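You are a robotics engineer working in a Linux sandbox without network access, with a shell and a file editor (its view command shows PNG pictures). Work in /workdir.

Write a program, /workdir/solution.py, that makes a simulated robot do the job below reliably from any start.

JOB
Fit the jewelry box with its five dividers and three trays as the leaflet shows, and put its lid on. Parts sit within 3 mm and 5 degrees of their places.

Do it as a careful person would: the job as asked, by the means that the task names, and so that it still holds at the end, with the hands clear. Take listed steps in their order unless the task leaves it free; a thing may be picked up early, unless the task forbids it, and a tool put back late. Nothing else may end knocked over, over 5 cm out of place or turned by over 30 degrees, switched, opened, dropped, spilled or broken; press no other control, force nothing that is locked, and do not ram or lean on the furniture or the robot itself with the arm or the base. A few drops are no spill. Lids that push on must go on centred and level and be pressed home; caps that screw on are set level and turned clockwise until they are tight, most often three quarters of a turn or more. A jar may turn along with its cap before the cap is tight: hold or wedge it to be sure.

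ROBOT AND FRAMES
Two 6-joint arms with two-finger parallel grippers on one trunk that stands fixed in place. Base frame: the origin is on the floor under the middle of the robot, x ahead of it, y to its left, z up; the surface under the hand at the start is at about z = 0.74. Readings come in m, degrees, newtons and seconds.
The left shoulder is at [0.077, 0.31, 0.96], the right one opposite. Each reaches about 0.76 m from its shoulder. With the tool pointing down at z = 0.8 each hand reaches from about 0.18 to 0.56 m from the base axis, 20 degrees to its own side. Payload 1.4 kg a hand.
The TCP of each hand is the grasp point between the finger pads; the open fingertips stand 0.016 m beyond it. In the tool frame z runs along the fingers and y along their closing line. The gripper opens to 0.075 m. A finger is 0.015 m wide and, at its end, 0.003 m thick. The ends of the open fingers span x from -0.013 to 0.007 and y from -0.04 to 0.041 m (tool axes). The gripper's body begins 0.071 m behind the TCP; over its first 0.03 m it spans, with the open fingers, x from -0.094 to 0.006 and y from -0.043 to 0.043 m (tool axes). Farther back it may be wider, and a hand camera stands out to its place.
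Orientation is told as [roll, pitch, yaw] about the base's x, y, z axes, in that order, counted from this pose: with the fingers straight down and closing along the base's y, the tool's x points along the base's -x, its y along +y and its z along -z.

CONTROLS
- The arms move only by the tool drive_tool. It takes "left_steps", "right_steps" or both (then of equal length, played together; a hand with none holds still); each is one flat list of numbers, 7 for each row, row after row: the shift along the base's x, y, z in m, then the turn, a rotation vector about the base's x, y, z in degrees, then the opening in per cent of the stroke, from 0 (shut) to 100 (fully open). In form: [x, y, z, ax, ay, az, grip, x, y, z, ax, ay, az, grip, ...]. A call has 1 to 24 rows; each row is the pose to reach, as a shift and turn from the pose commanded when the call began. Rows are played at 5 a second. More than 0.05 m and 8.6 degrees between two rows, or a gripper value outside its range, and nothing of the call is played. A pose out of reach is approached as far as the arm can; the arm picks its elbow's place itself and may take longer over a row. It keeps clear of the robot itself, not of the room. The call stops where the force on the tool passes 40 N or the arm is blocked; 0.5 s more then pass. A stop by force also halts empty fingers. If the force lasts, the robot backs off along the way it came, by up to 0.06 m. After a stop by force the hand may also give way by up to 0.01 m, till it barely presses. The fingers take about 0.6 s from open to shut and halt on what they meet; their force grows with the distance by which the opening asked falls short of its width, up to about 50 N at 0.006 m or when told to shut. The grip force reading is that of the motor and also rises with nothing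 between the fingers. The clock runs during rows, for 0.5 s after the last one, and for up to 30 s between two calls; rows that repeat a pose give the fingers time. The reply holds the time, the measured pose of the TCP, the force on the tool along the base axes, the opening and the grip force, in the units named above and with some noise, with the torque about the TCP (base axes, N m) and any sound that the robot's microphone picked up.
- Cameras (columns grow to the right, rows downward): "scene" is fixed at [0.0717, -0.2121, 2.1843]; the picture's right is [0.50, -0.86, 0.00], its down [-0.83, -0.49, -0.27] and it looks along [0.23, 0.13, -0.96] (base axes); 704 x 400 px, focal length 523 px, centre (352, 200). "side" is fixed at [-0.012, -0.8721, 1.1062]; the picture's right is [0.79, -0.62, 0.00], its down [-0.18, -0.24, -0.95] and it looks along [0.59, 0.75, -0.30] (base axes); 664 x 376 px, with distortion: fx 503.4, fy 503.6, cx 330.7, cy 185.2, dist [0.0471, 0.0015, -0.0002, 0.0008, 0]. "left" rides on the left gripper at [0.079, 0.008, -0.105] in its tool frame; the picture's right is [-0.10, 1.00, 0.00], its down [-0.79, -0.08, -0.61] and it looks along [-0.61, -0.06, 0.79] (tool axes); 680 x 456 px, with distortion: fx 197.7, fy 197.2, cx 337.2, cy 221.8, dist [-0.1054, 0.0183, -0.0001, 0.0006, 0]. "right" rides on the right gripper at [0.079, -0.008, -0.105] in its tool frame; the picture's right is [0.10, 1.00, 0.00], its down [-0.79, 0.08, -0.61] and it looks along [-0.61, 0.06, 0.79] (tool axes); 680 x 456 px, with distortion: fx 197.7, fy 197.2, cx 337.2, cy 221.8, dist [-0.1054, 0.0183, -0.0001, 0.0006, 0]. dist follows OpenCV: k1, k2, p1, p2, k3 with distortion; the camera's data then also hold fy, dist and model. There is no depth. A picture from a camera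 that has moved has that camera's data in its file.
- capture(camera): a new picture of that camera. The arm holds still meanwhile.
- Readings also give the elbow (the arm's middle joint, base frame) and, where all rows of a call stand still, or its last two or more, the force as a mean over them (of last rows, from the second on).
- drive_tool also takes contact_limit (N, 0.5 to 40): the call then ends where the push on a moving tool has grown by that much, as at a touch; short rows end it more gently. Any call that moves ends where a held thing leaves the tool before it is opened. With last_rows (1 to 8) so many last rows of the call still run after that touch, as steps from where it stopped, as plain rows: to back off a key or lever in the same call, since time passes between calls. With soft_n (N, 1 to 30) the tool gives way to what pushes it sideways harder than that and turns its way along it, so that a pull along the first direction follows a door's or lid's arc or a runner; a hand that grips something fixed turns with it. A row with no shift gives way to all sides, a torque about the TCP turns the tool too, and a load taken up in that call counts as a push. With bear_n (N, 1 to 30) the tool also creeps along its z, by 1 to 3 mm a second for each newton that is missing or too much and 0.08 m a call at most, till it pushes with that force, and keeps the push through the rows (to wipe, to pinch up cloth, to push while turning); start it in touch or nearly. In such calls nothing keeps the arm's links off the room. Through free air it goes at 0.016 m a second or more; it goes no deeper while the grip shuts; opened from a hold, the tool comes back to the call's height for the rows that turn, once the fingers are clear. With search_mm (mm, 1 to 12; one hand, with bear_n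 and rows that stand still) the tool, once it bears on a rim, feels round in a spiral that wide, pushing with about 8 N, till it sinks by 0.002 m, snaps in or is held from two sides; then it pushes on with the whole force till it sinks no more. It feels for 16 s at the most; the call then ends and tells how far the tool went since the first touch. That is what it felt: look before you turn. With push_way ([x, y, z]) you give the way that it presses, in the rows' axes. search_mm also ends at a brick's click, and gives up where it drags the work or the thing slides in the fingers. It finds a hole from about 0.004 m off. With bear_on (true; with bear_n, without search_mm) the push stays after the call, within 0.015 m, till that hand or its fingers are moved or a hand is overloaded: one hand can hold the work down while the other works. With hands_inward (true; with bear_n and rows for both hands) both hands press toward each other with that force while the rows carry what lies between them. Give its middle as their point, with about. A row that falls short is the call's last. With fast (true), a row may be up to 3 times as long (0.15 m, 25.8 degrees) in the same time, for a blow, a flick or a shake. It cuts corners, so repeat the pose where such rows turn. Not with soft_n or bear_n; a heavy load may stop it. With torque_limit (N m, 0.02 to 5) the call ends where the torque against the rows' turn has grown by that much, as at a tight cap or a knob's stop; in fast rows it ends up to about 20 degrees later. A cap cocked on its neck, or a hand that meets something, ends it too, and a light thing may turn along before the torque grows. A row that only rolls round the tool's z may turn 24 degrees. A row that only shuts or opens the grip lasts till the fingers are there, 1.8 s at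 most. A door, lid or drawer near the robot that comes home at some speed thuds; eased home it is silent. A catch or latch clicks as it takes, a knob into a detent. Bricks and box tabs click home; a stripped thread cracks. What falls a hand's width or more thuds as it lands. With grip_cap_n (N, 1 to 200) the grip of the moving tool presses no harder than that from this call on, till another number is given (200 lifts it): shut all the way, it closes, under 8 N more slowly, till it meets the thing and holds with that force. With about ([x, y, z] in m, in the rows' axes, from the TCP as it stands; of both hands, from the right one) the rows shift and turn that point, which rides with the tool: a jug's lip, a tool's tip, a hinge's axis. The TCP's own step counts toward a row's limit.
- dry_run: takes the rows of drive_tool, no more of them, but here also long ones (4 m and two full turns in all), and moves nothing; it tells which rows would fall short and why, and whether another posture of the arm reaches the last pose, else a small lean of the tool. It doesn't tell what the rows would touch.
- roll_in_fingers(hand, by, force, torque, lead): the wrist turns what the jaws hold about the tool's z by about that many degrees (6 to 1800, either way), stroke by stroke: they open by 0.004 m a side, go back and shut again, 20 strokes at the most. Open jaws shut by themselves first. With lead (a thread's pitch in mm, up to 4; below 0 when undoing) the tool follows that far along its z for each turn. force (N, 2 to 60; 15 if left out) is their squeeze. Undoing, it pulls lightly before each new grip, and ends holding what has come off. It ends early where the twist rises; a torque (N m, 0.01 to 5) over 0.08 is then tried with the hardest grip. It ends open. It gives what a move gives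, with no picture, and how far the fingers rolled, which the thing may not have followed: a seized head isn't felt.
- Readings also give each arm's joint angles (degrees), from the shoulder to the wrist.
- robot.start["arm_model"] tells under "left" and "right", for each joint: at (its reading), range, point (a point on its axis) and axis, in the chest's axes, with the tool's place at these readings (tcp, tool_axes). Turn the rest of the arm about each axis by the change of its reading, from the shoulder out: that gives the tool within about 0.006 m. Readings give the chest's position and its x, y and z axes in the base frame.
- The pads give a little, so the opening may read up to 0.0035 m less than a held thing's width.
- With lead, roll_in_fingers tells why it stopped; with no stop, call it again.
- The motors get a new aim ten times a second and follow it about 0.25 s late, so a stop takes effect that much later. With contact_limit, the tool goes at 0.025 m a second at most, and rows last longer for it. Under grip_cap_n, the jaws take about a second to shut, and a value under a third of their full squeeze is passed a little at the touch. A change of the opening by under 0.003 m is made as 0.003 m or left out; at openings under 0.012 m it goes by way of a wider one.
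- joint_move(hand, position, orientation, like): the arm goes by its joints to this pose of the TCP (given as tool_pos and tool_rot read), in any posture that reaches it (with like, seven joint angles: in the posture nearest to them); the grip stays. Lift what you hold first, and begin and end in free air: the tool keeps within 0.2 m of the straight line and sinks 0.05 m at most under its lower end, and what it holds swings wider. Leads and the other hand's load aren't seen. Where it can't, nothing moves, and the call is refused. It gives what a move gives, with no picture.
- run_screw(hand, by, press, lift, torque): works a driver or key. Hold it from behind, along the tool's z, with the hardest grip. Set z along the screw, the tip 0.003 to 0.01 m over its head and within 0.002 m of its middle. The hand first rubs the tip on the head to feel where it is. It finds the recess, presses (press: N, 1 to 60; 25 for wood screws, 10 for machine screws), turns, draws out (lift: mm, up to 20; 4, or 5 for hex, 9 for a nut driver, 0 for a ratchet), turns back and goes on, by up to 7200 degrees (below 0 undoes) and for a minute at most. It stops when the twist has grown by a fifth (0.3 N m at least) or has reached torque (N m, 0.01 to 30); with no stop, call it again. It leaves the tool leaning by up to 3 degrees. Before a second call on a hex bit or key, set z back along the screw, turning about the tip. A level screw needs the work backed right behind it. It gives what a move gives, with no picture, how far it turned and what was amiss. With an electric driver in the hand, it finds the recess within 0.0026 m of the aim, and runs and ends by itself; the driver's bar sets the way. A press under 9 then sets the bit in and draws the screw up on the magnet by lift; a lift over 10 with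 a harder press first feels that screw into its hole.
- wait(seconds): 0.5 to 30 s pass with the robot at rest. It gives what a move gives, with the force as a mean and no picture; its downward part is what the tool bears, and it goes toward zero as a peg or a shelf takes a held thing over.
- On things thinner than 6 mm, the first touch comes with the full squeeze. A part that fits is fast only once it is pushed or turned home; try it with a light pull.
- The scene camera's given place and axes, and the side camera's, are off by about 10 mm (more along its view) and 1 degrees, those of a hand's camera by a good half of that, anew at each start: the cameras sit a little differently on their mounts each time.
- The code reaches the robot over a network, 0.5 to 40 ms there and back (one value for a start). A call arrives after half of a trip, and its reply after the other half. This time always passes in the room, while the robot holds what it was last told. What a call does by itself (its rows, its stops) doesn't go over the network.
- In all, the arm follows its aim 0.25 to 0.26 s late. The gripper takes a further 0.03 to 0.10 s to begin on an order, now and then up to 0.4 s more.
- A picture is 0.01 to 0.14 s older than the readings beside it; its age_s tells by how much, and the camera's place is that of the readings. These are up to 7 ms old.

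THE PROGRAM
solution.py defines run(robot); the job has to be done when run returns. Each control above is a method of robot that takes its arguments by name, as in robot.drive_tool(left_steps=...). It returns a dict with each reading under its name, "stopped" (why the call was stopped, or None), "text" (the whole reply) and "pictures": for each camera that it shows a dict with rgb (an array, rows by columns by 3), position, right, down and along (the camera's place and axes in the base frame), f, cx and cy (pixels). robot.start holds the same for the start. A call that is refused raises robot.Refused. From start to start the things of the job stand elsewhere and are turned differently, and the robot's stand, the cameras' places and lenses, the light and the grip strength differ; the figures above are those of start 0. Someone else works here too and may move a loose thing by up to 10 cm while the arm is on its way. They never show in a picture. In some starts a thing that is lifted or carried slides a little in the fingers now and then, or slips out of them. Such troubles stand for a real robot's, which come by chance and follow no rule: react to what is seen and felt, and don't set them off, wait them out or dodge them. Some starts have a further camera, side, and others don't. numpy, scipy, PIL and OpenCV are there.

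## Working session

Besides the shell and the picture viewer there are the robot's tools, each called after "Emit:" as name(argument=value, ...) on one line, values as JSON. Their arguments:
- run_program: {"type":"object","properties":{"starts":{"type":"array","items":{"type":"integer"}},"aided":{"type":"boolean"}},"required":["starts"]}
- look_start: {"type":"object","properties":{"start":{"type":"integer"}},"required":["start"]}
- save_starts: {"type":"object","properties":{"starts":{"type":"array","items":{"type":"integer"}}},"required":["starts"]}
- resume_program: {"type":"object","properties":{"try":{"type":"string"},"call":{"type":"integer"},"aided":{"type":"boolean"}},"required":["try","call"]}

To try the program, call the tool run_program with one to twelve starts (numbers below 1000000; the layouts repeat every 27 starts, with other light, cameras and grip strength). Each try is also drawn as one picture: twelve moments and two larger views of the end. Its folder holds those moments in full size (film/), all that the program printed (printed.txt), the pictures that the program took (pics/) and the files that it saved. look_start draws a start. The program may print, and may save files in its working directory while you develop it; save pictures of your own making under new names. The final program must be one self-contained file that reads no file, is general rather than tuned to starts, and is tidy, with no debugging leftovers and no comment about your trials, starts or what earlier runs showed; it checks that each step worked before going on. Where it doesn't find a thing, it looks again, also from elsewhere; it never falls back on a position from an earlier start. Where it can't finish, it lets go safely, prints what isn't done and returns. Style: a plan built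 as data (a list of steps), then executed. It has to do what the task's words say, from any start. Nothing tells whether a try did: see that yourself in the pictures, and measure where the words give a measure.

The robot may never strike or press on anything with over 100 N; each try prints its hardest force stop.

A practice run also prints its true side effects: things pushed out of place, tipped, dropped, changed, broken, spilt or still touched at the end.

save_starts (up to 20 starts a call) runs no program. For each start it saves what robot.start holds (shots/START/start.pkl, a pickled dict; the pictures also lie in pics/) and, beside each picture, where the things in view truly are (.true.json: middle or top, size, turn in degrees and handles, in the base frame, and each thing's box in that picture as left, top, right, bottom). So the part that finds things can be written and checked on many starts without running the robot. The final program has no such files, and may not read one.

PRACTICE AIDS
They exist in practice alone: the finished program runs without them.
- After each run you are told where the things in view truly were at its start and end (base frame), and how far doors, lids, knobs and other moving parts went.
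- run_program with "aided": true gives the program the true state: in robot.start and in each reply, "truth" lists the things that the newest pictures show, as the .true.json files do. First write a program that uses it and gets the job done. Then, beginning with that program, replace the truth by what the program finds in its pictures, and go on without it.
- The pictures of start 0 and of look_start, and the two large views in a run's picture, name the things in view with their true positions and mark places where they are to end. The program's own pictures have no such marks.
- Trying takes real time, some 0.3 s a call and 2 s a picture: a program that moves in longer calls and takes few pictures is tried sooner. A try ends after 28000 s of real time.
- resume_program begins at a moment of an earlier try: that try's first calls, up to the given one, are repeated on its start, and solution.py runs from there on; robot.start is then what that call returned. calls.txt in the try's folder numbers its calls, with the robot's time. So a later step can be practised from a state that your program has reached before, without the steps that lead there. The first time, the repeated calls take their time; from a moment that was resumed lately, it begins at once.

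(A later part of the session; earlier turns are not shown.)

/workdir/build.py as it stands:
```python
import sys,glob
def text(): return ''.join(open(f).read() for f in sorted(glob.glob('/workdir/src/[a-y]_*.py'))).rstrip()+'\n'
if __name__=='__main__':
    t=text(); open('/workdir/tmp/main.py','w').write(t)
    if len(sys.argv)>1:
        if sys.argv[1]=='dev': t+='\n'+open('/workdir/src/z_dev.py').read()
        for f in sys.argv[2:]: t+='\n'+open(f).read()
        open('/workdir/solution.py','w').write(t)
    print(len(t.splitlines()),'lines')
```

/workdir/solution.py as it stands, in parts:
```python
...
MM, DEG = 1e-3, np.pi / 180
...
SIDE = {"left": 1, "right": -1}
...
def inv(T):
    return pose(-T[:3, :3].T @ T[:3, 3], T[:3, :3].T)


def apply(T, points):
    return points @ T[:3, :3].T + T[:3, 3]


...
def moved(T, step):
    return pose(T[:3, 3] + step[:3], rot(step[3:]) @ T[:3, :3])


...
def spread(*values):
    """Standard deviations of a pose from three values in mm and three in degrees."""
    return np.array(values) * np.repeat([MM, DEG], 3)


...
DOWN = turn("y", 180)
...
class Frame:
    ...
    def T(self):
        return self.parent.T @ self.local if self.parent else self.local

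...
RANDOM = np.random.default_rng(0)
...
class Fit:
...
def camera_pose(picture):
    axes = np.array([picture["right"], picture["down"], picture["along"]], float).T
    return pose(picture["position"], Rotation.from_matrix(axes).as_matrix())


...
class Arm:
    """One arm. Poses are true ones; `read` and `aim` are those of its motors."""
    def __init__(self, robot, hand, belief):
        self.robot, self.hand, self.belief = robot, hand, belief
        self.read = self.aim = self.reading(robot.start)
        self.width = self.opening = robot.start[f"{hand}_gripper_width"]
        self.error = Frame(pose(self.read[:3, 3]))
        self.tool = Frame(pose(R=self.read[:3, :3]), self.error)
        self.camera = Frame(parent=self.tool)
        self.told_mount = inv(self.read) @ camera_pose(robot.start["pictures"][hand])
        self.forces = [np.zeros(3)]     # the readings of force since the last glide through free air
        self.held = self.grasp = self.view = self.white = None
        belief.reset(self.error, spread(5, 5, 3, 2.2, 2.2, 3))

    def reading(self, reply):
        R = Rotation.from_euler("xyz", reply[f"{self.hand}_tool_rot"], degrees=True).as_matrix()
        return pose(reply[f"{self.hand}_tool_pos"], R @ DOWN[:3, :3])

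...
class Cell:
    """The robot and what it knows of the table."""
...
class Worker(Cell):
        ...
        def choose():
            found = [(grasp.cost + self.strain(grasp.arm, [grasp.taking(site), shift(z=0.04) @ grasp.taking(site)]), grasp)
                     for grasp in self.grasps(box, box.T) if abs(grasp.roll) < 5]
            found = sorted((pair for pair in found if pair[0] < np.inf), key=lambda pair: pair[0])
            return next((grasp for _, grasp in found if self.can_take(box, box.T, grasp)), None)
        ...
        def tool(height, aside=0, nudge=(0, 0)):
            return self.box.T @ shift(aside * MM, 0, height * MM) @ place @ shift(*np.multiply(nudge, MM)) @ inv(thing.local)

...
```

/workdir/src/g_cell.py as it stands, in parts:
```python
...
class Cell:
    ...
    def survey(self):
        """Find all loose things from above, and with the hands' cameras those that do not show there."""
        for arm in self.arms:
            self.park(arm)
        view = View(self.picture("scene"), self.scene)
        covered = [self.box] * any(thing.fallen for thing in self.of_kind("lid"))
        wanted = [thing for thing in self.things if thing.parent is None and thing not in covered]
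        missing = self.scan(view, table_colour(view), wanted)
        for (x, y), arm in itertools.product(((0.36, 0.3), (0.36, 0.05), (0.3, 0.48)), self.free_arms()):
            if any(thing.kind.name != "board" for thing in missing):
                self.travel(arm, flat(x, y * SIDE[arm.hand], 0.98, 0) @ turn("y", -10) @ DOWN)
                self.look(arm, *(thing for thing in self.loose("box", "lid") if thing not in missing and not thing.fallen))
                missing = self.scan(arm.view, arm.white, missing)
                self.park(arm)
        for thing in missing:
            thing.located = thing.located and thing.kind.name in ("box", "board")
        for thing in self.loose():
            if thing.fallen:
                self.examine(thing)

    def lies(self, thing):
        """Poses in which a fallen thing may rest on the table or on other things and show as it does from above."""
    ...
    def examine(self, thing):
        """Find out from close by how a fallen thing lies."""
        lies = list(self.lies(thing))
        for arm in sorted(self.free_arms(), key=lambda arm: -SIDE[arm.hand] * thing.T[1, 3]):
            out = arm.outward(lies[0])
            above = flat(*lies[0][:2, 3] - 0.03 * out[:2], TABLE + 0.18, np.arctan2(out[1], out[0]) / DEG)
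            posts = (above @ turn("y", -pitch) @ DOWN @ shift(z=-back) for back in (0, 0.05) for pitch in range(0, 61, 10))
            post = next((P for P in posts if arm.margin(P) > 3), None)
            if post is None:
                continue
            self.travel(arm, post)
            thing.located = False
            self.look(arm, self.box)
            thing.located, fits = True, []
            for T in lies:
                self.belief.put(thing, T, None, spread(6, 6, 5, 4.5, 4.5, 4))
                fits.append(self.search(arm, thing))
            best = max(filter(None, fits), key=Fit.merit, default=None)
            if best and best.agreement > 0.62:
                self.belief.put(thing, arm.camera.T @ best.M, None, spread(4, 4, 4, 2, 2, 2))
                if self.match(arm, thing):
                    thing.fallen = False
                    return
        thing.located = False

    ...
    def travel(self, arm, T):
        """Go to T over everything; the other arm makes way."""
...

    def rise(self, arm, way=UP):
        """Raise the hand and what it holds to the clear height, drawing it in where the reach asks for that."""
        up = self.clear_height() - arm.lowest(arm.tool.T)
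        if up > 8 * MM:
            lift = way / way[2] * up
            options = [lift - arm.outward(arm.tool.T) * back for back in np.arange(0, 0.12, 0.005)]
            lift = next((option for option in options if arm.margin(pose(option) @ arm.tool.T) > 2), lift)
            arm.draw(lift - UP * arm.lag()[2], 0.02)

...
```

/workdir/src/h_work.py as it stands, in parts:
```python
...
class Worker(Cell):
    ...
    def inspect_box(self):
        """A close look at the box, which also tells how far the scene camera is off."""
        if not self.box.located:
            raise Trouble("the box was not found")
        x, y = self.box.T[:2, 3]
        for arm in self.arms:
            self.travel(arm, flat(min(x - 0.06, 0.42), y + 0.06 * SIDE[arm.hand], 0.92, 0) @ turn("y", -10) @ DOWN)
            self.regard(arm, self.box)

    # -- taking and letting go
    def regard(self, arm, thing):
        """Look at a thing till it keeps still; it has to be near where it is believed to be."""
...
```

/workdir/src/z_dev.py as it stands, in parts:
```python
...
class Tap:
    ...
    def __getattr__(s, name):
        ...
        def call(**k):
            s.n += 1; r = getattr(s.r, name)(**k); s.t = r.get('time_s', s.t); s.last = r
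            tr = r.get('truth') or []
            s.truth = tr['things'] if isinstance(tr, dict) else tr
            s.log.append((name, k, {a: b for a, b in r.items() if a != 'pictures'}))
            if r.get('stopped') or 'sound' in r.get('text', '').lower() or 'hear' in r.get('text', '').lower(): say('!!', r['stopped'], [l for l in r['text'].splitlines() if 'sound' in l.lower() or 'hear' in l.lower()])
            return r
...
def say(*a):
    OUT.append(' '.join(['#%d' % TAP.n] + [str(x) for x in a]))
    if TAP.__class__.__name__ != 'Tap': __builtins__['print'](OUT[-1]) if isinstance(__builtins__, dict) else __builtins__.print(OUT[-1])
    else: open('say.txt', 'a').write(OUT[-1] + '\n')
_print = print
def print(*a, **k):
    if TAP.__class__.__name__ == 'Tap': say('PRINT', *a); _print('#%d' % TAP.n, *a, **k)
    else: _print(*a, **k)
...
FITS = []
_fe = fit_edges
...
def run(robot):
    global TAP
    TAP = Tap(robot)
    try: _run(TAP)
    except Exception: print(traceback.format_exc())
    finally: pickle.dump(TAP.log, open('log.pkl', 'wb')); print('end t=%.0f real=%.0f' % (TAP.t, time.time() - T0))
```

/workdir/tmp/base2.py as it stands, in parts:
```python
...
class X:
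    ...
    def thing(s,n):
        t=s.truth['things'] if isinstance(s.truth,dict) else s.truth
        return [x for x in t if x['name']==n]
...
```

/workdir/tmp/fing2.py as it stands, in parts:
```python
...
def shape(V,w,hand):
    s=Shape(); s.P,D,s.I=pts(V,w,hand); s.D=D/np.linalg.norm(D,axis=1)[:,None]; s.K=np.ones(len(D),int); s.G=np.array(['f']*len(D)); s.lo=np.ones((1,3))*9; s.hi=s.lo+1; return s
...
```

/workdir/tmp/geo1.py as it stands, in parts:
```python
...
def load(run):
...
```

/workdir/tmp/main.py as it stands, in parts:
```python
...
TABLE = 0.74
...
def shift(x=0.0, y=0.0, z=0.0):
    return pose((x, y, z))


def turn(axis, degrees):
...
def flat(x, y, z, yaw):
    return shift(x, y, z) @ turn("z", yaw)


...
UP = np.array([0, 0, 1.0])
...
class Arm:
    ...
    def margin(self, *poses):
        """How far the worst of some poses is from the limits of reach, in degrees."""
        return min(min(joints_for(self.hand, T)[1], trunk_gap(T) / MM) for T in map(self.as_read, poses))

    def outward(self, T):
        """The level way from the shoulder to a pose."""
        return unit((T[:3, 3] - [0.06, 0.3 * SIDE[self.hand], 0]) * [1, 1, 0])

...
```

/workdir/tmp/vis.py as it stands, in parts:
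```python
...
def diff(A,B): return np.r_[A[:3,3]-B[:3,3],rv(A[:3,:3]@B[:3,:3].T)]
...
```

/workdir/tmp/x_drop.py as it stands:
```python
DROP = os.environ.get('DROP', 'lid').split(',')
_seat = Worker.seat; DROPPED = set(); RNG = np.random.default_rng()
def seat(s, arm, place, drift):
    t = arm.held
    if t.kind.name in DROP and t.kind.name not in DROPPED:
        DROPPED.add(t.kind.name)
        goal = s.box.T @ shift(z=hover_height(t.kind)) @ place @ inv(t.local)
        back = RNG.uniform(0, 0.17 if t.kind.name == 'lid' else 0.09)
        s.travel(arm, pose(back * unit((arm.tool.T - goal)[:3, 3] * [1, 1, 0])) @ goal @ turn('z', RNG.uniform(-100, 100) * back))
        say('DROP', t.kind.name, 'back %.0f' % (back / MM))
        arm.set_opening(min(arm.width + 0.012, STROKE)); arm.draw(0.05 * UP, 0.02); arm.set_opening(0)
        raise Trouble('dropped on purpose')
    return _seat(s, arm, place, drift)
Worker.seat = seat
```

Emit:
run_program(starts=[13,25,22,1,4,8,10,15,20,26], aided=true)

```text
start 13: the program ran to its end; ended at 6 s after 3 calls; force stops 0; side effects: none; picture: runs/019_start13/film.png
truly, at the start (base frame, m): jewelry box middle [0.458, -0.024, 0.771], turned -82.0 degrees; long divider middle [0.555, 0.284, 0.763], turned -94.0 degrees; long divider middle [0.603, 0.281, 0.763], turned -94.0 degrees; short divider middle [0.411, 0.295, 0.763], turned -94.0 degrees; short divider middle [0.459, 0.291, 0.763], turned -94.0 degrees; short divider middle [0.507, 0.288, 0.763], turned -94.0 degrees; red-lined tray middle [0.401, -0.435, 0.758], turned -110.0 degrees; green-lined tray middle [0.617, -0.167, 0.758], turned -173.0 degrees; blue-lined tray middle [0.457, -0.335, 0.758], turned 91.0 degrees; jewelry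 box lid middle [0.673, -0.376, 0.766], turned 0.0 degrees; tray board middle [0.523, -0.309, 0.744], turned -91.0 degrees; divider board middle [0.531, 0.286, 0.749], turned -94.0 degrees
truly, at the end (base frame, m): jewelry box middle [0.458, -0.024, 0.771], turned -82.0 degrees; long divider middle [0.555, 0.284, 0.763], turned -94.0 degrees; long divider middle [0.603, 0.281, 0.763], turned -94.0 degrees; short divider middle [0.411, 0.295, 0.763], turned -94.0 degrees; short divider middle [0.459, 0.291, 0.763], turned -94.0 degrees; short divider middle [0.507, 0.288, 0.763], turned -94.0 degrees; red-lined tray middle [0.401, -0.435, 0.758], turned -110.0 degrees; green-lined tray middle [0.617, -0.167, 0.758], turned -173.0 degrees; blue-lined tray middle [0.457, -0.335, 0.758], turned 91.0 degrees; jewelry box lid middle [0.673, -0.376, 0.766], turned 0.0 degrees; tray board middle [0.523, -0.309, 0.744], turned -91.0 degrees; divider board middle [0.531, 0.286, 0.749], turned -94.0 degrees
#3 Traceback (most recent call last):
  File "solution.py", line 1759, in run
    try: _run(TAP)
         ~~~~^^^^^
  File "solution.py", line 1630, in run
    while left and attempt(worker, *left[0]):
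                   ~~~~~~~^^^^^^^^^^^^^^^^^^
  File "solution.py", line 1621, in attempt
    action(worker, *arguments)
    ~~~~~~^^^^^^^^^^^^^^^^^^^^
  File "solution.py", line 1231, in find_all
    self.inspect_box()
    ~~~~~~~~~~~~~~~~^^
  File "solution.py", line 1239, in inspect_box
    self.travel(arm, flat(min(x - 0.06, 0.42), y + 0.06 * SIDE[arm.hand], 0.92, 0) @ turn("y", -10) @ DOWN)
    ~~~~~~~~~~~^^^^^^^^^^^^^^^^^^^^^^^^^^^^^^^^^^^^^^^^^^^^^^^^^^^^^^^^^^^^^^^^^^^^^^^^^^^^^^^^^^^^^^^^^^^^
  File "solution.py", line 1132, in travel
    self.rise(arm)
    ~~~~~~~~~^^^^^
  File "solution.py", line 1140, in rise
    up = self.clear_height() - arm.lowest(arm.tool.T)
         ~~~~~~~~~~~~~~~~~^^
  File "solution.py", line 1120, in clear_height
    tops = [thing.top() for thing in self.things if (thing.located or thing.fallen) and not self.holder(thing)]
            ~~~~~~~~~^^
  File "solution.py", line 693, in top
    return TABLE + 0.14 if self.fallen else apply(self.T, self.shape.points)[:, 2].max()
                                                          ^^^^^^^^^^^^^^^^^
AttributeError: 'Shape' object has no attribute 'points'. Did you mean: 'paint'?

#3 end t=6 real=20

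start 25: the program ran to its end; ended at 5 s after 2 calls; force stops 0; side effects: none; picture: runs/019_start25/film.png
truly, at the start (base frame, m): jewelry box middle [0.549, 0.094, 0.771], turned -113.0 degrees; long divider middle [0.617, 0.385, 0.763], turned -90.0 degrees; long divider middle [0.665, 0.385, 0.763], turned -90.0 degrees; short divider middle [0.473, 0.385, 0.763], turned -90.0 degrees; short divider middle [0.521, 0.385, 0.763], turned -90.0 degrees; short divider middle [0.569, 0.385, 0.763], turned -90.0 degrees; red-lined tray middle [0.368, -0.313, 0.756], turned -96.0 degrees; green-lined tray middle [0.36, -0.041, 0.753], turned 86.0 degrees; blue-lined tray middle [0.45, -0.182, 0.758], turned 72.0 degrees; jewelry box lid middle [0.7, -0.264, 0.766], turned 27.0 degrees; tray board middle [0.548, -0.221, 0.744], turned -94.0 degrees; divider board middle [0.593, 0.385, 0.749], turned -90.0 degrees
truly, at the end (base frame, m): jewelry box middle [0.549, 0.094, 0.771], turned -113.0 degrees; long divider middle [0.617, 0.385, 0.763], turned -90.0 degrees; long divider middle [0.665, 0.385, 0.763], turned -90.0 degrees; short divider middle [0.473, 0.385, 0.763], turned -90.0 degrees; short divider middle [0.521, 0.385, 0.763], turned -90.0 degrees; short divider middle [0.569, 0.385, 0.763], turned -90.0 degrees; red-lined tray middle [0.368, -0.313, 0.756], turned -96.0 degrees; green-lined tray middle [0.36, -0.041, 0.753], turned 86.0 degrees; blue-lined tray middle [0.45, -0.182, 0.758], turned 72.0 degrees; jewelry box lid middle [0.7, -0.264, 0.766], turned 27.0 degrees; divider board middle [0.593, 0.385, 0.749], turned -90.0 degrees
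#2 Traceback (most recent call last):
  File "solution.py", line 1759, in run
    try: _run(TAP)
         ~~~~^^^^^
  File "solution.py", line 1630, in run
    while left and attempt(worker, *left[0]):
                   ~~~~~~~^^^^^^^^^^^^^^^^^^
  File "solution.py", line 1621, in attempt
    action(worker, *arguments)
    ~~~~~~^^^^^^^^^^^^^^^^^^^^
  File "solution.py", line 1231, in find_all
    self.inspect_box()
    ~~~~~~~~~~~~~~~~^^
  File "solution.py", line 1239, in inspect_box
    self.travel(arm, flat(min(x - 0.06, 0.42), y + 0.06 * SIDE[arm.hand], 0.92, 0) @ turn("y", -10) @ DOWN)
    ~~~~~~~~~~~^^^^^^^^^^^^^^^^^^^^^^^^^^^^^^^^^^^^^^^^^^^^^^^^^^^^^^^^^^^^^^^^^^^^^^^^^^^^^^^^^^^^^^^^^^^^
  File "solution.py", line 1132, in travel
    self.rise(arm)
    ~~~~~~~~~^^^^^
  File "solution.py", line 1140, in rise
    up = self.clear_height() - arm.lowest(arm.tool.T)
         ~~~~~~~~~~~~~~~~~^^
  File "solution.py", line 1120, in clear_height
    tops = [thing.top() for thing in self.things if (thing.located or thing.fallen) and not self.holder(thing)]
            ~~~~~~~~~^^
  File "solution.py", line 693, in top
    return TABLE + 0.14 if self.fallen else apply(self.T, self.shape.points)[:, 2].max()
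                                                          ^^^^^^^^^^^^^^^^^
AttributeError: 'Shape' object has no attribute 'points'. Did you mean: 'paint'?

#2 end t=5 real=11

start 22: the program ran to its end; ended at 4 s after 3 calls; force stops 0; side effects: none; picture: runs/019_start22/film.png
truly, at the start (base frame, m): jewelry box middle [0.466, 0.167, 0.771], turned -78.0 degrees; long divider middle [0.55, 0.446, 0.763], turned -90.0 degrees; long divider middle [0.598, 0.446, 0.763], turned -90.0 degrees; short divider middle [0.406, 0.445, 0.763], turned -90.0 degrees; short divider middle [0.454, 0.445, 0.763], turned -90.0 degrees; short divider middle [0.502, 0.445, 0.763], turned -90.0 degrees; red-lined tray middle [0.299, -0.308, 0.749], turned 48.0 degrees; green-lined tray middle [0.462, -0.025, 0.755], turned 91.0 degrees; blue-lined tray middle [0.453, -0.177, 0.758], turned -90.0 degrees; jewelry box lid middle [0.692, -0.216, 0.766], turned -30.0 degrees; tray board middle [0.535, -0.177, 0.744], turned -90.0 degrees; divider board middle [0.526, 0.446, 0.749], turned -90.0 degrees
truly, at the end (base frame, m): jewelry box middle [0.466, 0.167, 0.771], turned -78.0 degrees; long divider middle [0.55, 0.446, 0.763], turned -90.0 degrees; long divider middle [0.598, 0.446, 0.763], turned -90.0 degrees; short divider middle [0.406, 0.445, 0.763], turned -90.0 degrees; short divider middle [0.454, 0.445, 0.763], turned -90.0 degrees; short divider middle [0.502, 0.445, 0.763], turned -90.0 degrees; red-lined tray middle [0.299, -0.308, 0.749], turned 48.0 degrees; green-lined tray middle [0.462, -0.025, 0.755], turned 91.0 degrees; blue-lined tray middle [0.453, -0.177, 0.758], turned -90.0 degrees; jewelry box lid middle [0.692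, -0.216, 0.766], turned -30.0 degrees; divider board middle [0.526, 0.446, 0.749], turned -90.0 degrees
#3 Traceback (most recent call last):
  File "solution.py", line 1759, in run
    try: _run(TAP)
         ~~~~^^^^^
  File "solution.py", line 1630, in run
    while left and attempt(worker, *left[0]):
                   ~~~~~~~^^^^^^^^^^^^^^^^^^
  File "solution.py", line 1621, in attempt
    action(worker, *arguments)
    ~~~~~~^^^^^^^^^^^^^^^^^^^^
  File "solution.py", line 1231, in find_all
    self.inspect_box()
    ~~~~~~~~~~~~~~~~^^
  File "solution.py", line 1239, in inspect_box
    self.travel(arm, flat(min(x - 0.06, 0.42), y + 0.06 * SIDE[arm.hand], 0.92, 0) @ turn("y", -10) @ DOWN)
    ~~~~~~~~~~~^^^^^^^^^^^^^^^^^^^^^^^^^^^^^^^^^^^^^^^^^^^^^^^^^^^^^^^^^^^^^^^^^^^^^^^^^^^^^^^^^^^^^^^^^^^^
  File "solution.py", line 1132, in travel
    self.rise(arm)
    ~~~~~~~~~^^^^^
  File "solution.py", line 1140, in rise
    up = self.clear_height() - arm.lowest(arm.tool.T)
         ~~~~~~~~~~~~~~~~~^^
  File "solution.py", line 1120, in clear_height
    tops = [thing.top() for thing in self.things if (thing.located or thing.fallen) and not self.holder(thing)]
            ~~~~~~~~~^^
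  File "solution.py", line 693, in top
    return TABLE + 0.14 if self.fallen else apply(self.T, self.shape.points)[:, 2].max()
                                                          ^^^^^^^^^^^^^^^^^
AttributeError: 'Shape' object has no attribute 'points'. Did you mean: 'paint'?

#3 end t=4 real=9

start 1: the program ran to its end; ended at 4 s after 3 calls; force stops 0; side effects: none; picture: runs/019_start1/film.png
truly, at the start (base frame, m): jewelry box middle [0.503, 0.11, 0.771], turned -72.0 degrees; long divider middle [0.594, 0.389, 0.763], turned -92.0 degrees; long divider middle [0.642, 0.387, 0.763], turned -92.0 degrees; short divider middle [0.45, 0.395, 0.763], turned -92.0 degrees; short divider middle [0.498, 0.393, 0.763], turned -92.0 degrees; short divider middle [0.546, 0.391, 0.763], turned -92.0 degrees; red-lined tray middle [0.545, -0.28, 0.758], turned 35.0 degrees; green-lined tray middle [0.683, 0.01, 0.749], turned -117.0 degrees; blue-lined tray middle [0.471, -0.121, 0.758], turned 48.0 degrees; jewelry box lid middle [0.706, -0.259, 0.766], turned 78.0 degrees; tray board middle [0.579, -0.215, 0.744], turned -92.0 degrees
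truly, at the end (base frame, m): jewelry box middle [0.503, 0.11, 0.771], turned -72.0 degrees; long divider middle [0.594, 0.389, 0.763], turned -92.0 degrees; long divider middle [0.642, 0.387, 0.763], turned -92.0 degrees; short divider middle [0.45, 0.395, 0.763], turned -92.0 degrees; short divider middle [0.498, 0.393, 0.763], turned -92.0 degrees; short divider middle [0.546, 0.391, 0.763], turned -92.0 degrees; red-lined tray middle [0.545, -0.28, 0.758], turned 35.0 degrees; green-lined tray middle [0.683, 0.01, 0.749], turned -117.0 degrees; blue-lined tray middle [0.471, -0.121, 0.758], turned 48.0 degrees; jewelry box lid middle [0.706, -0.259, 0.766], turned 78.0 degrees; divider board middle [0.57, 0.39, 0.749], turned -92.0 degrees
#3 Traceback (most recent call last):
  File "solution.py", line 1759, in run
    try: _run(TAP)
         ~~~~^^^^^
  File "solution.py", line 1630, in run
    while left and attempt(worker, *left[0]):
                   ~~~~~~~^^^^^^^^^^^^^^^^^^
  File "solution.py", line 1621, in attempt
    action(worker, *arguments)
    ~~~~~~^^^^^^^^^^^^^^^^^^^^
  File "solution.py", line 1231, in find_all
    self.inspect_box()
    ~~~~~~~~~~~~~~~~^^
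  File "solution.py", line 1239, in inspect_box
    self.travel(arm, flat(min(x - 0.06, 0.42), y + 0.06 * SIDE[arm.hand], 0.92, 0) @ turn("y", -10) @ DOWN)
    ~~~~~~~~~~~^^^^^^^^^^^^^^^^^^^^^^^^^^^^^^^^^^^^^^^^^^^^^^^^^^^^^^^^^^^^^^^^^^^^^^^^^^^^^^^^^^^^^^^^^^^^
  File "solution.py", line 1132, in travel
    self.rise(arm)
    ~~~~~~~~~^^^^^
  File "solution.py", line 1140, in rise
    up = self.clear_height() - arm.lowest(arm.tool.T)
         ~~~~~~~~~~~~~~~~~^^
  File "solution.py", line 1120, in clear_height
    tops = [thing.top() for thing in self.things if (thing.located or thing.fallen) and not self.holder(thing)]
            ~~~~~~~~~^^
  File "solution.py", line 693, in top
    return TABLE + 0.14 if self.fallen else apply(self.T, self.shape.points)[:, 2].max()
                                                          ^^^^^^^^^^^^^^^^^
AttributeError: 'Shape' object has no attribute 'points'. Did you mean: 'paint'?

#3 end t=4 real=21

start 4: the program ran to its end; ended at 8 s after 3 calls; force stops 0; side effects: none; picture: runs/019_start4/film.png
truly, at the start (base frame, m): jewelry box middle [0.485, 0.013, 0.771], turned -76.0 degrees; long divider middle [0.546, 0.294, 0.763], turned -95.0 degrees; long divider middle [0.593, 0.29, 0.763], turned -95.0 degrees; short divider middle [0.402, 0.305, 0.763], turned -95.0 degrees; short divider middle [0.45, 0.302, 0.763], turned -95.0 degrees; short divider middle [0.498, 0.298, 0.763], turned -95.0 degrees; red-lined tray middle [0.433, -0.412, 0.758], turned 165.0 degrees; green-lined tray middle [0.294, -0.125, 0.749], turned -29.0 degrees; blue-lined tray middle [0.432, -0.286, 0.758], turned -90.0 degrees; jewelry box lid middle [0.603, -0.244, 0.766], turned 82.0 degrees; tray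 board middle [0.514, -0.285, 0.744], turned -90.0 degrees; divider board middle [0.522, 0.296, 0.749], turned -95.0 degrees
truly, at the end (base frame, m): jewelry box middle [0.485, 0.013, 0.771], turned -76.0 degrees; long divider middle [0.546, 0.294, 0.763], turned -95.0 degrees; long divider middle [0.593, 0.29, 0.763], turned -95.0 degrees; short divider middle [0.402, 0.305, 0.763], turned -95.0 degrees; short divider middle [0.45, 0.302, 0.763], turned -95.0 degrees; short divider middle [0.498, 0.298, 0.763], turned -95.0 degrees; red-lined tray middle [0.433, -0.412, 0.758], turned 165.0 degrees; green-lined tray middle [0.294, -0.125, 0.749], turned -29.0 degrees; blue-lined tray middle [0.432, -0.286, 0.758], turned -90.0 degrees; jewelry box lid middle [0.603, -0.244, 0.766], turned 82.0 degrees; divider board middle [0.522, 0.296, 0.749], turned -95.0 degrees; tray board middle [0.514, -0.285, 0.744], turned -90.0 degrees
#3 Traceback (most recent call last):
  File "solution.py", line 1759, in run
    try: _run(TAP)
         ~~~~^^^^^
  File "solution.py", line 1630, in run
    while left and attempt(worker, *left[0]):
                   ~~~~~~~^^^^^^^^^^^^^^^^^^
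  File "solution.py", line 1621, in attempt
    action(worker, *arguments)
    ~~~~~~^^^^^^^^^^^^^^^^^^^^
  File "solution.py", line 1231, in find_all
    self.inspect_box()
    ~~~~~~~~~~~~~~~~^^
  File "solution.py", line 1239, in inspect_box
    self.travel(arm, flat(min(x - 0.06, 0.42), y + 0.06 * SIDE[arm.hand], 0.92, 0) @ turn("y", -10) @ DOWN)
    ~~~~~~~~~~~^^^^^^^^^^^^^^^^^^^^^^^^^^^^^^^^^^^^^^^^^^^^^^^^^^^^^^^^^^^^^^^^^^^^^^^^^^^^^^^^^^^^^^^^^^^^
  File "solution.py", line 1132, in travel
    self.rise(arm)
    ~~~~~~~~~^^^^^
  File "solution.py", line 1140, in rise
    up = self.clear_height() - arm.lowest(arm.tool.T)
         ~~~~~~~~~~~~~~~~~^^
  File "solution.py", line 1120, in clear_height
    tops = [thing.top() for thing in self.things if (thing.located or thing.fallen) and not self.holder(thing)]
            ~~~~~~~~~^^
  File "solution.py", line 693, in top
    return TABLE + 0.14 if self.fallen else apply(self.T, self.shape.points)[:, 2].max()
                                                          ^^^^^^^^^^^^^^^^^
AttributeError: 'Shape' object has no attribute 'points'. Did you mean: 'paint'?

#3 end t=8 real=21

start 8: the program ran to its end; ended at 2 s after 2 calls; force stops 0; side effects: none; picture: runs/019_start8/film.png
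truly, at the start (base frame, m): jewelry box middle [0.516, 0.114, 0.771], turned -59.0 degrees; long divider middle [0.599, 0.417, 0.763], turned -84.0 degrees; long divider middle [0.647, 0.423, 0.763], turned -84.0 degrees; short divider middle [0.456, 0.402, 0.763], turned -84.0 degrees; short divider middle [0.504, 0.407, 0.763], turned -84.0 degrees; short divider middle [0.551, 0.412, 0.763], turned -84.0 degrees; red-lined tray middle [0.451, -0.348, 0.758], turned -148.0 degrees; green-lined tray middle [0.625, -0.09, 0.755], turned -93.0 degrees; blue-lined tray middle [0.44, -0.175, 0.758], turned 78.0 degrees; jewelry box lid middle [0.629, -0.291, 0.766], turned 73.0 degrees; tray board middle [0.544, -0.234, 0.744], turned -98.0 degrees; divider board middle [0.575, 0.415, 0.749], turned -84.0 degrees
truly, at the end (base frame, m): jewelry box middle [0.516, 0.114, 0.771], turned -59.0 degrees; long divider middle [0.599, 0.417, 0.763], turned -84.0 degrees; long divider middle [0.647, 0.423, 0.763], turned -84.0 degrees; short divider middle [0.456, 0.402, 0.763], turned -84.0 degrees; short divider middle [0.504, 0.407, 0.763], turned -84.0 degrees; short divider middle [0.551, 0.412, 0.763], turned -84.0 degrees; red-lined tray middle [0.451, -0.348, 0.758], turned -148.0 degrees; green-lined tray middle [0.625, -0.09, 0.755], turned -93.0 degrees; blue-lined tray middle [0.44, -0.175, 0.758], turned 78.0 degrees; jewelry box lid middle [0.629, -0.291, 0.766], turned 73.0 degrees; divider board middle [0.575, 0.415, 0.749], turned -84.0 degrees
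#2 Traceback (most recent call last):
  File "solution.py", line 1759, in run
    try: _run(TAP)
         ~~~~^^^^^
  File "solution.py", line 1630, in run
    while left and attempt(worker, *left[0]):
                   ~~~~~~~^^^^^^^^^^^^^^^^^^
  File "solution.py", line 1621, in attempt
    action(worker, *arguments)
    ~~~~~~^^^^^^^^^^^^^^^^^^^^
  File "solution.py", line 1231, in find_all
    self.inspect_box()
    ~~~~~~~~~~~~~~~~^^
  File "solution.py", line 1239, in inspect_box
    self.travel(arm, flat(min(x - 0.06, 0.42), y + 0.06 * SIDE[arm.hand], 0.92, 0) @ turn("y", -10) @ DOWN)
    ~~~~~~~~~~~^^^^^^^^^^^^^^^^^^^^^^^^^^^^^^^^^^^^^^^^^^^^^^^^^^^^^^^^^^^^^^^^^^^^^^^^^^^^^^^^^^^^^^^^^^^^
  File "solution.py", line 1132, in travel
    self.rise(arm)
    ~~~~~~~~~^^^^^
  File "solution.py", line 1140, in rise
    up = self.clear_height() - arm.lowest(arm.tool.T)
         ~~~~~~~~~~~~~~~~~^^
  File "solution.py", line 1120, in clear_height
    tops = [thing.top() for thing in self.things if (thing.located or thing.fallen) and not self.holder(thing)]
            ~~~~~~~~~^^
  File "solution.py", line 693, in top
    return TABLE + 0.14 if self.fallen else apply(self.T, self.shape.points)[:, 2].max()
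                                                          ^^^^^^^^^^^^^^^^^
AttributeError: 'Shape' object has no attribute 'points'. Did you mean: 'paint'?

#2 end t=2 real=15

start 10: the program ran to its end; ended at 7 s after 3 calls; force stops 0; side effects: none; picture: runs/019_start10/film.png
truly, at the start (base frame, m): jewelry box middle [0.475, 0.163, 0.771], turned -105.0 degrees; long divider middle [0.541, 0.452, 0.763], turned -88.0 degrees; long divider middle [0.589, 0.454, 0.763], turned -88.0 degrees; short divider middle [0.397, 0.447, 0.763], turned -88.0 degrees; short divider middle [0.445, 0.449, 0.763], turned -88.0 degrees; short divider middle [0.493, 0.45, 0.763], turned -88.0 degrees; red-lined tray middle [0.363, -0.255, 0.758], turned 86.0 degrees; green-lined tray middle [0.311, -0.038, 0.754], turned 23.0 degrees; blue-lined tray middle [0.444, -0.115, 0.758], turned -104.0 degrees; jewelry box lid middle [0.64, -0.212, 0.766], turned -96.0 degrees; divider board middle [0.517, 0.451, 0.749], turned -88.0 degrees; tray board middle [0.511, -0.138, 0.744], turned -93.0 degrees
truly, at the end (base frame, m): jewelry box middle [0.475, 0.163, 0.771], turned -105.0 degrees; long divider middle [0.541, 0.452, 0.763], turned -88.0 degrees; long divider middle [0.589, 0.454, 0.763], turned -88.0 degrees; short divider middle [0.397, 0.447, 0.763], turned -88.0 degrees; short divider middle [0.445, 0.449, 0.763], turned -88.0 degrees; short divider middle [0.493, 0.45, 0.763], turned -88.0 degrees; red-lined tray middle [0.363, -0.255, 0.758], turned 86.0 degrees; green-lined tray middle [0.311, -0.038, 0.754], turned 23.0 degrees; blue-lined tray middle [0.444, -0.115, 0.758], turned -104.0 degrees; jewelry box lid middle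 [0.64, -0.212, 0.766], turned -96.0 degrees; divider board middle [0.517, 0.451, 0.749], turned -88.0 degrees
#3 Traceback (most recent call last):
  File "solution.py", line 1759, in run
    try: _run(TAP)
         ~~~~^^^^^
  File "solution.py", line 1630, in run
    while left and attempt(worker, *left[0]):
                   ~~~~~~~^^^^^^^^^^^^^^^^^^
  File "solution.py", line 1621, in attempt
    action(worker, *arguments)
    ~~~~~~^^^^^^^^^^^^^^^^^^^^
  File "solution.py", line 1231, in find_all
    self.inspect_box()
    ~~~~~~~~~~~~~~~~^^
  File "solution.py", line 1239, in inspect_box
    self.travel(arm, flat(min(x - 0.06, 0.42), y + 0.06 * SIDE[arm.hand], 0.92, 0) @ turn("y", -10) @ DOWN)
    ~~~~~~~~~~~^^^^^^^^^^^^^^^^^^^^^^^^^^^^^^^^^^^^^^^^^^^^^^^^^^^^^^^^^^^^^^^^^^^^^^^^^^^^^^^^^^^^^^^^^^^^
  File "solution.py", line 1132, in travel
    self.rise(arm)
    ~~~~~~~~~^^^^^
  File "solution.py", line 1140, in rise
    up = self.clear_height() - arm.lowest(arm.tool.T)
         ~~~~~~~~~~~~~~~~~^^
  File "solution.py", line 1120, in clear_height
    tops = [thing.top() for thing in self.things if (thing.located or thing.fallen) and not self.holder(thing)]
            ~~~~~~~~~^^
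  File "solution.py", line 693, in top
    return TABLE + 0.14 if self.fallen else apply(self.T, self.shape.points)[:, 2].max()
                                                          ^^^^^^^^^^^^^^^^^
AttributeError: 'Shape' object has no attribute 'points'. Did you mean: 'paint'?

#3 end t=7 real=16

start 15: the program ran to its end; ended at 8 s after 3 calls; force stops 0; side effects: none; picture: runs/019_start15/film.png
truly, at the start (base frame, m): jewelry box middle [0.559, 0.089, 0.771], turned -70.0 degrees; long divider middle [0.593, 0.418, 0.763], turned -83.0 degrees; long divider middle [0.641, 0.424, 0.763], turned -83.0 degrees; short divider middle [0.45, 0.401, 0.763], turned -83.0 degrees; short divider middle [0.498, 0.407, 0.763], turned -83.0 degrees; short divider middle [0.545, 0.412, 0.763], turned -83.0 degrees; red-lined tray middle [0.419, -0.368, 0.756], turned -83.0 degrees; green-lined tray middle [0.499, -0.093, 0.758], turned 75.0 degrees; blue-lined tray middle [0.491, -0.274, 0.758], turned -112.0 degrees; jewelry box lid middle [0.682, -0.246, 0.766], turned 176.0 degrees; tray board middle [0.568, -0.234, 0.744], turned -98.0 degrees
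truly, at the end (base frame, m): jewelry box middle [0.559, 0.089, 0.771], turned -70.0 degrees; long divider middle [0.593, 0.418, 0.763], turned -83.0 degrees; long divider middle [0.641, 0.424, 0.763], turned -83.0 degrees; short divider middle [0.45, 0.401, 0.763], turned -83.0 degrees; short divider middle [0.498, 0.407, 0.763], turned -83.0 degrees; short divider middle [0.545, 0.412, 0.763], turned -83.0 degrees; red-lined tray middle [0.419, -0.368, 0.756], turned -83.0 degrees; green-lined tray middle [0.499, -0.093, 0.758], turned 75.0 degrees; blue-lined tray middle [0.491, -0.274, 0.758], turned -112.0 degrees; jewelry box lid middle [0.682, -0.246, 0.766], turned 176.0 degrees; divider board middle [0.569, 0.415, 0.749], turned -83.0 degrees
#3 Traceback (most recent call last):
  File "solution.py", line 1759, in run
    try: _run(TAP)
         ~~~~^^^^^
  File "solution.py", line 1630, in run
    while left and attempt(worker, *left[0]):
                   ~~~~~~~^^^^^^^^^^^^^^^^^^
  File "solution.py", line 1621, in attempt
    action(worker, *arguments)
    ~~~~~~^^^^^^^^^^^^^^^^^^^^
  File "solution.py", line 1231, in find_all
    self.inspect_box()
    ~~~~~~~~~~~~~~~~^^
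  File "solution.py", line 1239, in inspect_box
    self.travel(arm, flat(min(x - 0.06, 0.42), y + 0.06 * SIDE[arm.hand], 0.92, 0) @ turn("y", -10) @ DOWN)
    ~~~~~~~~~~~^^^^^^^^^^^^^^^^^^^^^^^^^^^^^^^^^^^^^^^^^^^^^^^^^^^^^^^^^^^^^^^^^^^^^^^^^^^^^^^^^^^^^^^^^^^^
  File "solution.py", line 1132, in travel
    self.rise(arm)
    ~~~~~~~~~^^^^^
  File "solution.py", line 1140, in rise
    up = self.clear_height() - arm.lowest(arm.tool.T)
         ~~~~~~~~~~~~~~~~~^^
  File "solution.py", line 1120, in clear_height
    tops = [thing.top() for thing in self.things if (thing.located or thing.fallen) and not self.holder(thing)]
            ~~~~~~~~~^^
  File "solution.py", line 693, in top
    return TABLE + 0.14 if self.fallen else apply(self.T, self.shape.points)[:, 2].max()
                                                          ^^^^^^^^^^^^^^^^^
AttributeError: 'Shape' object has no attribute 'points'. Did you mean: 'paint'?

#3 end t=8 real=22

start 20: the program ran to its end; ended at 6 s after 3 calls; force stops 0; side effects: none; picture: runs/019_start20/film.png
truly, at the start (base frame, m): jewelry box middle [0.447, 0.097, 0.771], turned -116.0 degrees; long divider middle [0.546, 0.407, 0.763], turned -82.0 degrees; long divider middle [0.593, 0.414, 0.763], turned -82.0 degrees; short divider middle [0.403, 0.386, 0.763], turned -82.0 degrees; short divider middle [0.451, 0.393, 0.763], turned -82.0 degrees; short divider middle [0.498, 0.4, 0.763], turned -82.0 degrees; red-lined tray middle [0.446, -0.41, 0.754], turned -112.0 degrees; green-lined tray middle [0.643, 0.004, 0.749], turned 162.0 degrees; blue-lined tray middle [0.431, -0.283, 0.758], turned 78.0 degrees; jewelry box lid middle [0.658, -0.303, 0.766], turned -64.0 degrees; tray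 board middle [0.545, -0.232, 0.744], turned -91.0 degrees; divider board middle [0.522, 0.404, 0.749], turned -82.0 degrees
truly, at the end (base frame, m): jewelry box middle [0.447, 0.097, 0.771], turned -116.0 degrees; long divider middle [0.546, 0.407, 0.763], turned -82.0 degrees; long divider middle [0.593, 0.414, 0.763], turned -82.0 degrees; short divider middle [0.403, 0.386, 0.763], turned -82.0 degrees; short divider middle [0.451, 0.393, 0.763], turned -82.0 degrees; short divider middle [0.498, 0.4, 0.763], turned -82.0 degrees; red-lined tray middle [0.446, -0.41, 0.754], turned -112.0 degrees; green-lined tray middle [0.643, 0.004, 0.749], turned 162.0 degrees; blue-lined tray middle [0.431, -0.283, 0.758], turned 78.0 degrees; jewelry box lid middle [0.658, -0.303, 0.766], turned -64.0 degrees; divider board middle [0.522, 0.404, 0.749], turned -82.0 degrees
#3 Traceback (most recent call last):
  File "solution.py", line 1759, in run
    try: _run(TAP)
         ~~~~^^^^^
  File "solution.py", line 1630, in run
    while left and attempt(worker, *left[0]):
                   ~~~~~~~^^^^^^^^^^^^^^^^^^
  File "solution.py", line 1621, in attempt
    action(worker, *arguments)
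    ~~~~~~^^^^^^^^^^^^^^^^^^^^
  File "solution.py", line 1231, in find_all
    self.inspect_box()
    ~~~~~~~~~~~~~~~~^^
  File "solution.py", line 1239, in inspect_box
    self.travel(arm, flat(min(x - 0.06, 0.42), y + 0.06 * SIDE[arm.hand], 0.92, 0) @ turn("y", -10) @ DOWN)
    ~~~~~~~~~~~^^^^^^^^^^^^^^^^^^^^^^^^^^^^^^^^^^^^^^^^^^^^^^^^^^^^^^^^^^^^^^^^^^^^^^^^^^^^^^^^^^^^^^^^^^^^
  File "solution.py", line 1132, in travel
    self.rise(arm)
    ~~~~~~~~~^^^^^
  File "solution.py", line 1140, in rise
    up = self.clear_height() - arm.lowest(arm.tool.T)
         ~~~~~~~~~~~~~~~~~^^
  File "solution.py", line 1120, in clear_height
    tops = [thing.top() for thing in self.things if (thing.located or thing.fallen) and not self.holder(thing)]
            ~~~~~~~~~^^
  File "solution.py", line 693, in top
    return TABLE + 0.14 if self.fallen else apply(self.T, self.shape.points)[:, 2].max()
                                                          ^^^^^^^^^^^^^^^^^
AttributeError: 'Shape' object has no attribute 'points'. Did you mean: 'paint'?

#3 end t=6 real=15

start 26: the program ran to its end; ended at 4 s after 3 calls; force stops 0; side effects: none; picture: runs/019_start26/film.png
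truly, at the start (base frame, m): jewelry box middle [0.48, 0.145, 0.771], turned -109.0 degrees; long divider middle [0.565, 0.462, 0.763], turned -92.0 degrees; long divider middle [0.613, 0.461, 0.763], turned -92.0 degrees; short divider middle [0.422, 0.467, 0.763], turned -92.0 degrees; short divider middle [0.47, 0.466, 0.763], turned -92.0 degrees; short divider middle [0.518, 0.464, 0.763], turned -92.0 degrees; red-lined tray middle [0.463, -0.182, 0.758], turned 152.0 degrees; green-lined tray middle [0.322, -0.074, 0.749], turned -174.0 degrees; blue-lined tray middle [0.572, -0.036, 0.758], turned 113.0 degrees; jewelry box lid middle [0.668, -0.206, 0.766], turned 8.0 degrees; tray board middle [0.543, -0.15, 0.744], turned -89.0 degrees; divider board middle [0.541, 0.463, 0.749], turned -92.0 degrees
truly, at the end (base frame, m): jewelry box middle [0.48, 0.145, 0.771], turned -109.0 degrees; long divider middle [0.565, 0.462, 0.763], turned -92.0 degrees; long divider middle [0.613, 0.461, 0.763], turned -92.0 degrees; short divider middle [0.422, 0.467, 0.763], turned -92.0 degrees; short divider middle [0.47, 0.466, 0.763], turned -92.0 degrees; short divider middle [0.518, 0.464, 0.763], turned -92.0 degrees; red-lined tray middle [0.463, -0.182, 0.758], turned 152.0 degrees; green-lined tray middle [0.322, -0.074, 0.749], turned -174.0 degrees; blue-lined tray middle [0.572, -0.036, 0.758], turned 113.0 degrees; jewelry box lid middle [0.668, -0.206, 0.766], turned 8.0 degrees; divider board middle [0.541, 0.463, 0.749], turned -92.0 degrees
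#3 Traceback (most recent call last):
  File "solution.py", line 1759, in run
    try: _run(TAP)
         ~~~~^^^^^
  File "solution.py", line 1630, in run
    while left and attempt(worker, *left[0]):
                   ~~~~~~~^^^^^^^^^^^^^^^^^^
  File "solution.py", line 1621, in attempt
    action(worker, *arguments)
    ~~~~~~^^^^^^^^^^^^^^^^^^^^
  File "solution.py", line 1231, in find_all
    self.inspect_box()
    ~~~~~~~~~~~~~~~~^^
  File "solution.py", line 1239, in inspect_box
    self.travel(arm, flat(min(x - 0.06, 0.42), y + 0.06 * SIDE[arm.hand], 0.92, 0) @ turn("y", -10) @ DOWN)
    ~~~~~~~~~~~^^^^^^^^^^^^^^^^^^^^^^^^^^^^^^^^^^^^^^^^^^^^^^^^^^^^^^^^^^^^^^^^^^^^^^^^^^^^^^^^^^^^^^^^^^^^
  File "solution.py", line 1132, in travel
    self.rise(arm)
    ~~~~~~~~~^^^^^
  File "solution.py", line 1140, in rise
    up = self.clear_height() - arm.lowest(arm.tool.T)
         ~~~~~~~~~~~~~~~~~^^
  File "solution.py", line 1120, in clear_height
    tops = [thing.top() for thing in self.things if (thing.located or thing.fallen) and not self.holder(thing)]
            ~~~~~~~~~^^
  File "solution.py", line 693, in top
    return TABLE + 0.14 if self.fallen else apply(self.T, self.shape.points)[:, 2].max()
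                                                          ^^^^^^^^^^^^^^^^^
AttributeError: 'Shape' object has no attribute 'points'. Did you mean: 'paint'?

#3 end t=4 real=12
```

```bash
cd /workdir; python - <<'E'
def sub(p,a,b,n=1):
    s=open(p).read(); assert s.count(a)>=1,(p,a); open(p,'w').write(s.replace(a,b) if n==0 else s.replace(a,b,n))
sub('src/e_things.py','apply(self.T, self.shape.points)[:, 2].max()','apply(self.T, self.shape.corners)[:, 2].max()')
sub('src/z_dev.py',"except Exception: print(traceback.format_exc())","except Exception as e: say(traceback.format_exc()); print('CRASH', repr(e)[:150])")
E
cat > tmp/mock.py <<'E'
# smoke test of solution.py (dev build) with a kinematic mock robot; usage: mock.py start
import sys,os,pickle,shutil
src=open('/workdir/solution.py').read(); i=sys.argv[1]
start=pickle.load(open(f'/workdir/shots/{i}/start.pkl','rb'))
d=f'/tmp/mock{i}'; shutil.rmtree(d,ignore_errors=True); os.makedirs(d); os.chdir(d)
exec(compile(src,'solution.py','exec'),globals())
class Mock:
    class Refused(Exception): pass
    def __init__(s):
        s.start=start; s.T={h:Arm.reading(type('A',(),{'hand':h}),start) for h in SIDE}; s.w={h:.075 for h in SIDE}; s.t=0
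        s.mount={h:inv(s.T[h])@camera_pose(start['pictures'][h]) for h in SIDE}
    def drive_tool(s,**k):
        r={'stopped':None,'text':'','time_s':s.t}
        for h in SIDE:
            if h+'_steps' in k:
                rows=np.reshape(k[h+'_steps'],(-1,7)); assert len(rows)<=24 and (rows[:,6]>=0).all() and (rows[:,6]<=100).all()
                dd=np.diff(np.r_[np.zeros((1,7)),rows],axis=0)
                Rs=Rotation.from_rotvec(np.r_[np.zeros((1,3)),rows[:,3:6]]*DEG)
                assert np.linalg.norm(dd[:,:3],axis=1).max()<=.05 and (Rs[1:]*Rs[:-1].inv()).magnitude().max()<=8.6*DEG,'row too long'
                s.T[h]=moved(s.T[h],rows[-1,:6]*np.repeat([1,DEG],3)); s.t+=.2*len(rows)+.5
                s.w[h]=rows[-1,6]*.00075 if rows[-1,6]>0 else (G[0].width if G[0] and G[0].arm.hand==h else 0)
            r[h+'_tool_pos']=s.T[h][:3,3].tolist(); r[h+'_tool_rot']=Rotation.from_matrix(s.T[h][:3,:3]@DOWN[:3,:3].T).as_euler('xyz',degrees=True).tolist()
            r[h+'_gripper_width']=s.w[h]; r[h+'_force']=[0,0,0]
        return r
    def capture(s,camera):
        p=dict(start['pictures'][camera])
        if camera in SIDE:
            C=s.T[camera]@s.mount[camera]; p.update(position=C[:3,3],right=C[:3,0],down=C[:3,1],along=C[:3,2])
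        return {'pictures':{camera:p},'text':''}
G=[None]
_g=Worker.grip
def grip(s,t,choose):
    def c(): G[0]=choose(); return G[0]
    return _g(s,t,c)
Worker.grip=grip
def fit_edges(view,edges,expected,doubt,around=None):
    if view.camera is None: return _fe(view,edges,expected,doubt,around)
    f=Fit(expected,np.diag(spread(.5,.5,.5,.3,.3,.3)**-2),RANDOM.uniform(.7,1),1); FITS.append((edges,f,expected)); return f
_scan=Cell.scan; N=[0]
def scan(s,view,white,things):
    N[0]+=1
    return _scan(s,view,white,[t for t in things if N[0]==1 or t.kind.name not in('box','long','short')])
Cell.scan=scan
_lg=Worker.let_go
def lg(s,arm,parent):
    t=arm.held
    if parent: t.local=inv(arm.tool.T)@s.box.T@GOAL[0]
    _lg(s,arm,parent)
Worker.let_go=lg
_rec=Worker.recover
def rec(s):
    if 'DROPPED' in globals() and DROPPED:
        for a in s.arms: a.width=0 if a.held else a.width
    _rec(s)
Worker.recover=rec
snapshot=lambda *a:None
run(Mock())
t=open('say.txt').read()
if 'Traceback' in t: _print(t[t.index('Traceback'):][-1500:])
E
python build.py dev tmp/x_drop.py; time (python tmp/mock.py 17 & python tmp/mock.py 2; wait)
```

```text
1776 lines
#667 put the lid on: dropped on purpose
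#733 done
#733 end t=615 real=58
#11 find the things: the right arm does not reach so far
#28 find the things: the right arm does not reach so far
#45 find the things: the right arm does not reach so far
#62 find the things: the right arm does not reach so far
#79 find the things: the right arm does not reach so far
#96 find the things: the right arm does not reach so far
#97 not done: find the things; slide the box within reach of both arms; fit the far long divider; fit the near long divider; fit the right short divider; fit the middle short divider; fit the left short divider; put the red tray on the left; put the green tray in the middle; put the blue tray on the right; put the lid on
#97 end t=157 real=79
real	1m19.951s
user	2m17.378s
sys	0m0.463s
```

```bash
cd /workdir; python - <<'E'
def sub(p,a,b,n=1):
    s=open(p).read(); assert s.count(a)>=1,(p,a); open(p,'w').write(s.replace(a,b) if n==0 else s.replace(a,b,n))
p='src/g_cell.py'
sub(p,'''            out = arm.outward(lies[0])
            above = flat(*lies[0][:2, 3] - 0.03 * out[:2], TABLE + 0.18, np.arctan2(out[1], out[0]) / DEG)
            posts = (above @ turn("y", -pitch) @ DOWN @ shift(z=-back) for back in (0, 0.05) for pitch in range(0, 61, 10))
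            post = next((P for P in posts if arm.margin(P) > 3), None)
            if post is None:
                continue
            self.travel(arm, post)
''','''            if not self.overlook(arm, thing):
                continue
''')
sub(p,'''    def rise(self, arm, way=UP):''','''    def overlook(self, arm, thing):
        """Point a hand at a thing from well above it; False if it is too far for that."""
        out = arm.outward(thing.T)
        for pitch in range(0, 56, 5):
            P = flat(*thing.T[:2, 3], TABLE + 0.03, np.arctan2(out[1], out[0]) / DEG) @ turn("y", -pitch) @ DOWN
            P = P @ shift(z=0.15 / P[2, 2])
            if arm.margin(P) > 3:
                self.travel(arm, P)
                return True
        return False

    def rise(self, arm, way=UP):''')
sub('src/h_work.py','''        x, y = self.box.T[:2, 3]
        for arm in self.arms:
            self.travel(arm, flat(min(x - 0.06, 0.42), y + 0.06 * SIDE[arm.hand], 0.92, 0) @ turn("y", -10) @ DOWN)
            self.regard(arm, self.box)
''','''        for arm in self.arms:
            if self.overlook(arm, self.box):
                self.regard(arm, self.box)
''')
E
python build.py dev tmp/x_drop.py; time (python tmp/mock.py 10 & python tmp/mock.py 2; wait); grep -E "exam|DROP" /tmp/mock2/say.txt
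```

```text
1781 lines
#670 put the lid on: dropped on purpose
#736 done
#736 end t=606 real=50
#664 put the lid on: dropped on purpose
#731 done
#731 end t=598 real=52
#667 DROP lid back 155
#678 examined lid True [ 382.7 -291.7  769.3] tilt 17 ['R:lid 0.77/247/s1']  []
real	0m52.754s
user	1m42.104s
sys	0m0.427s
```

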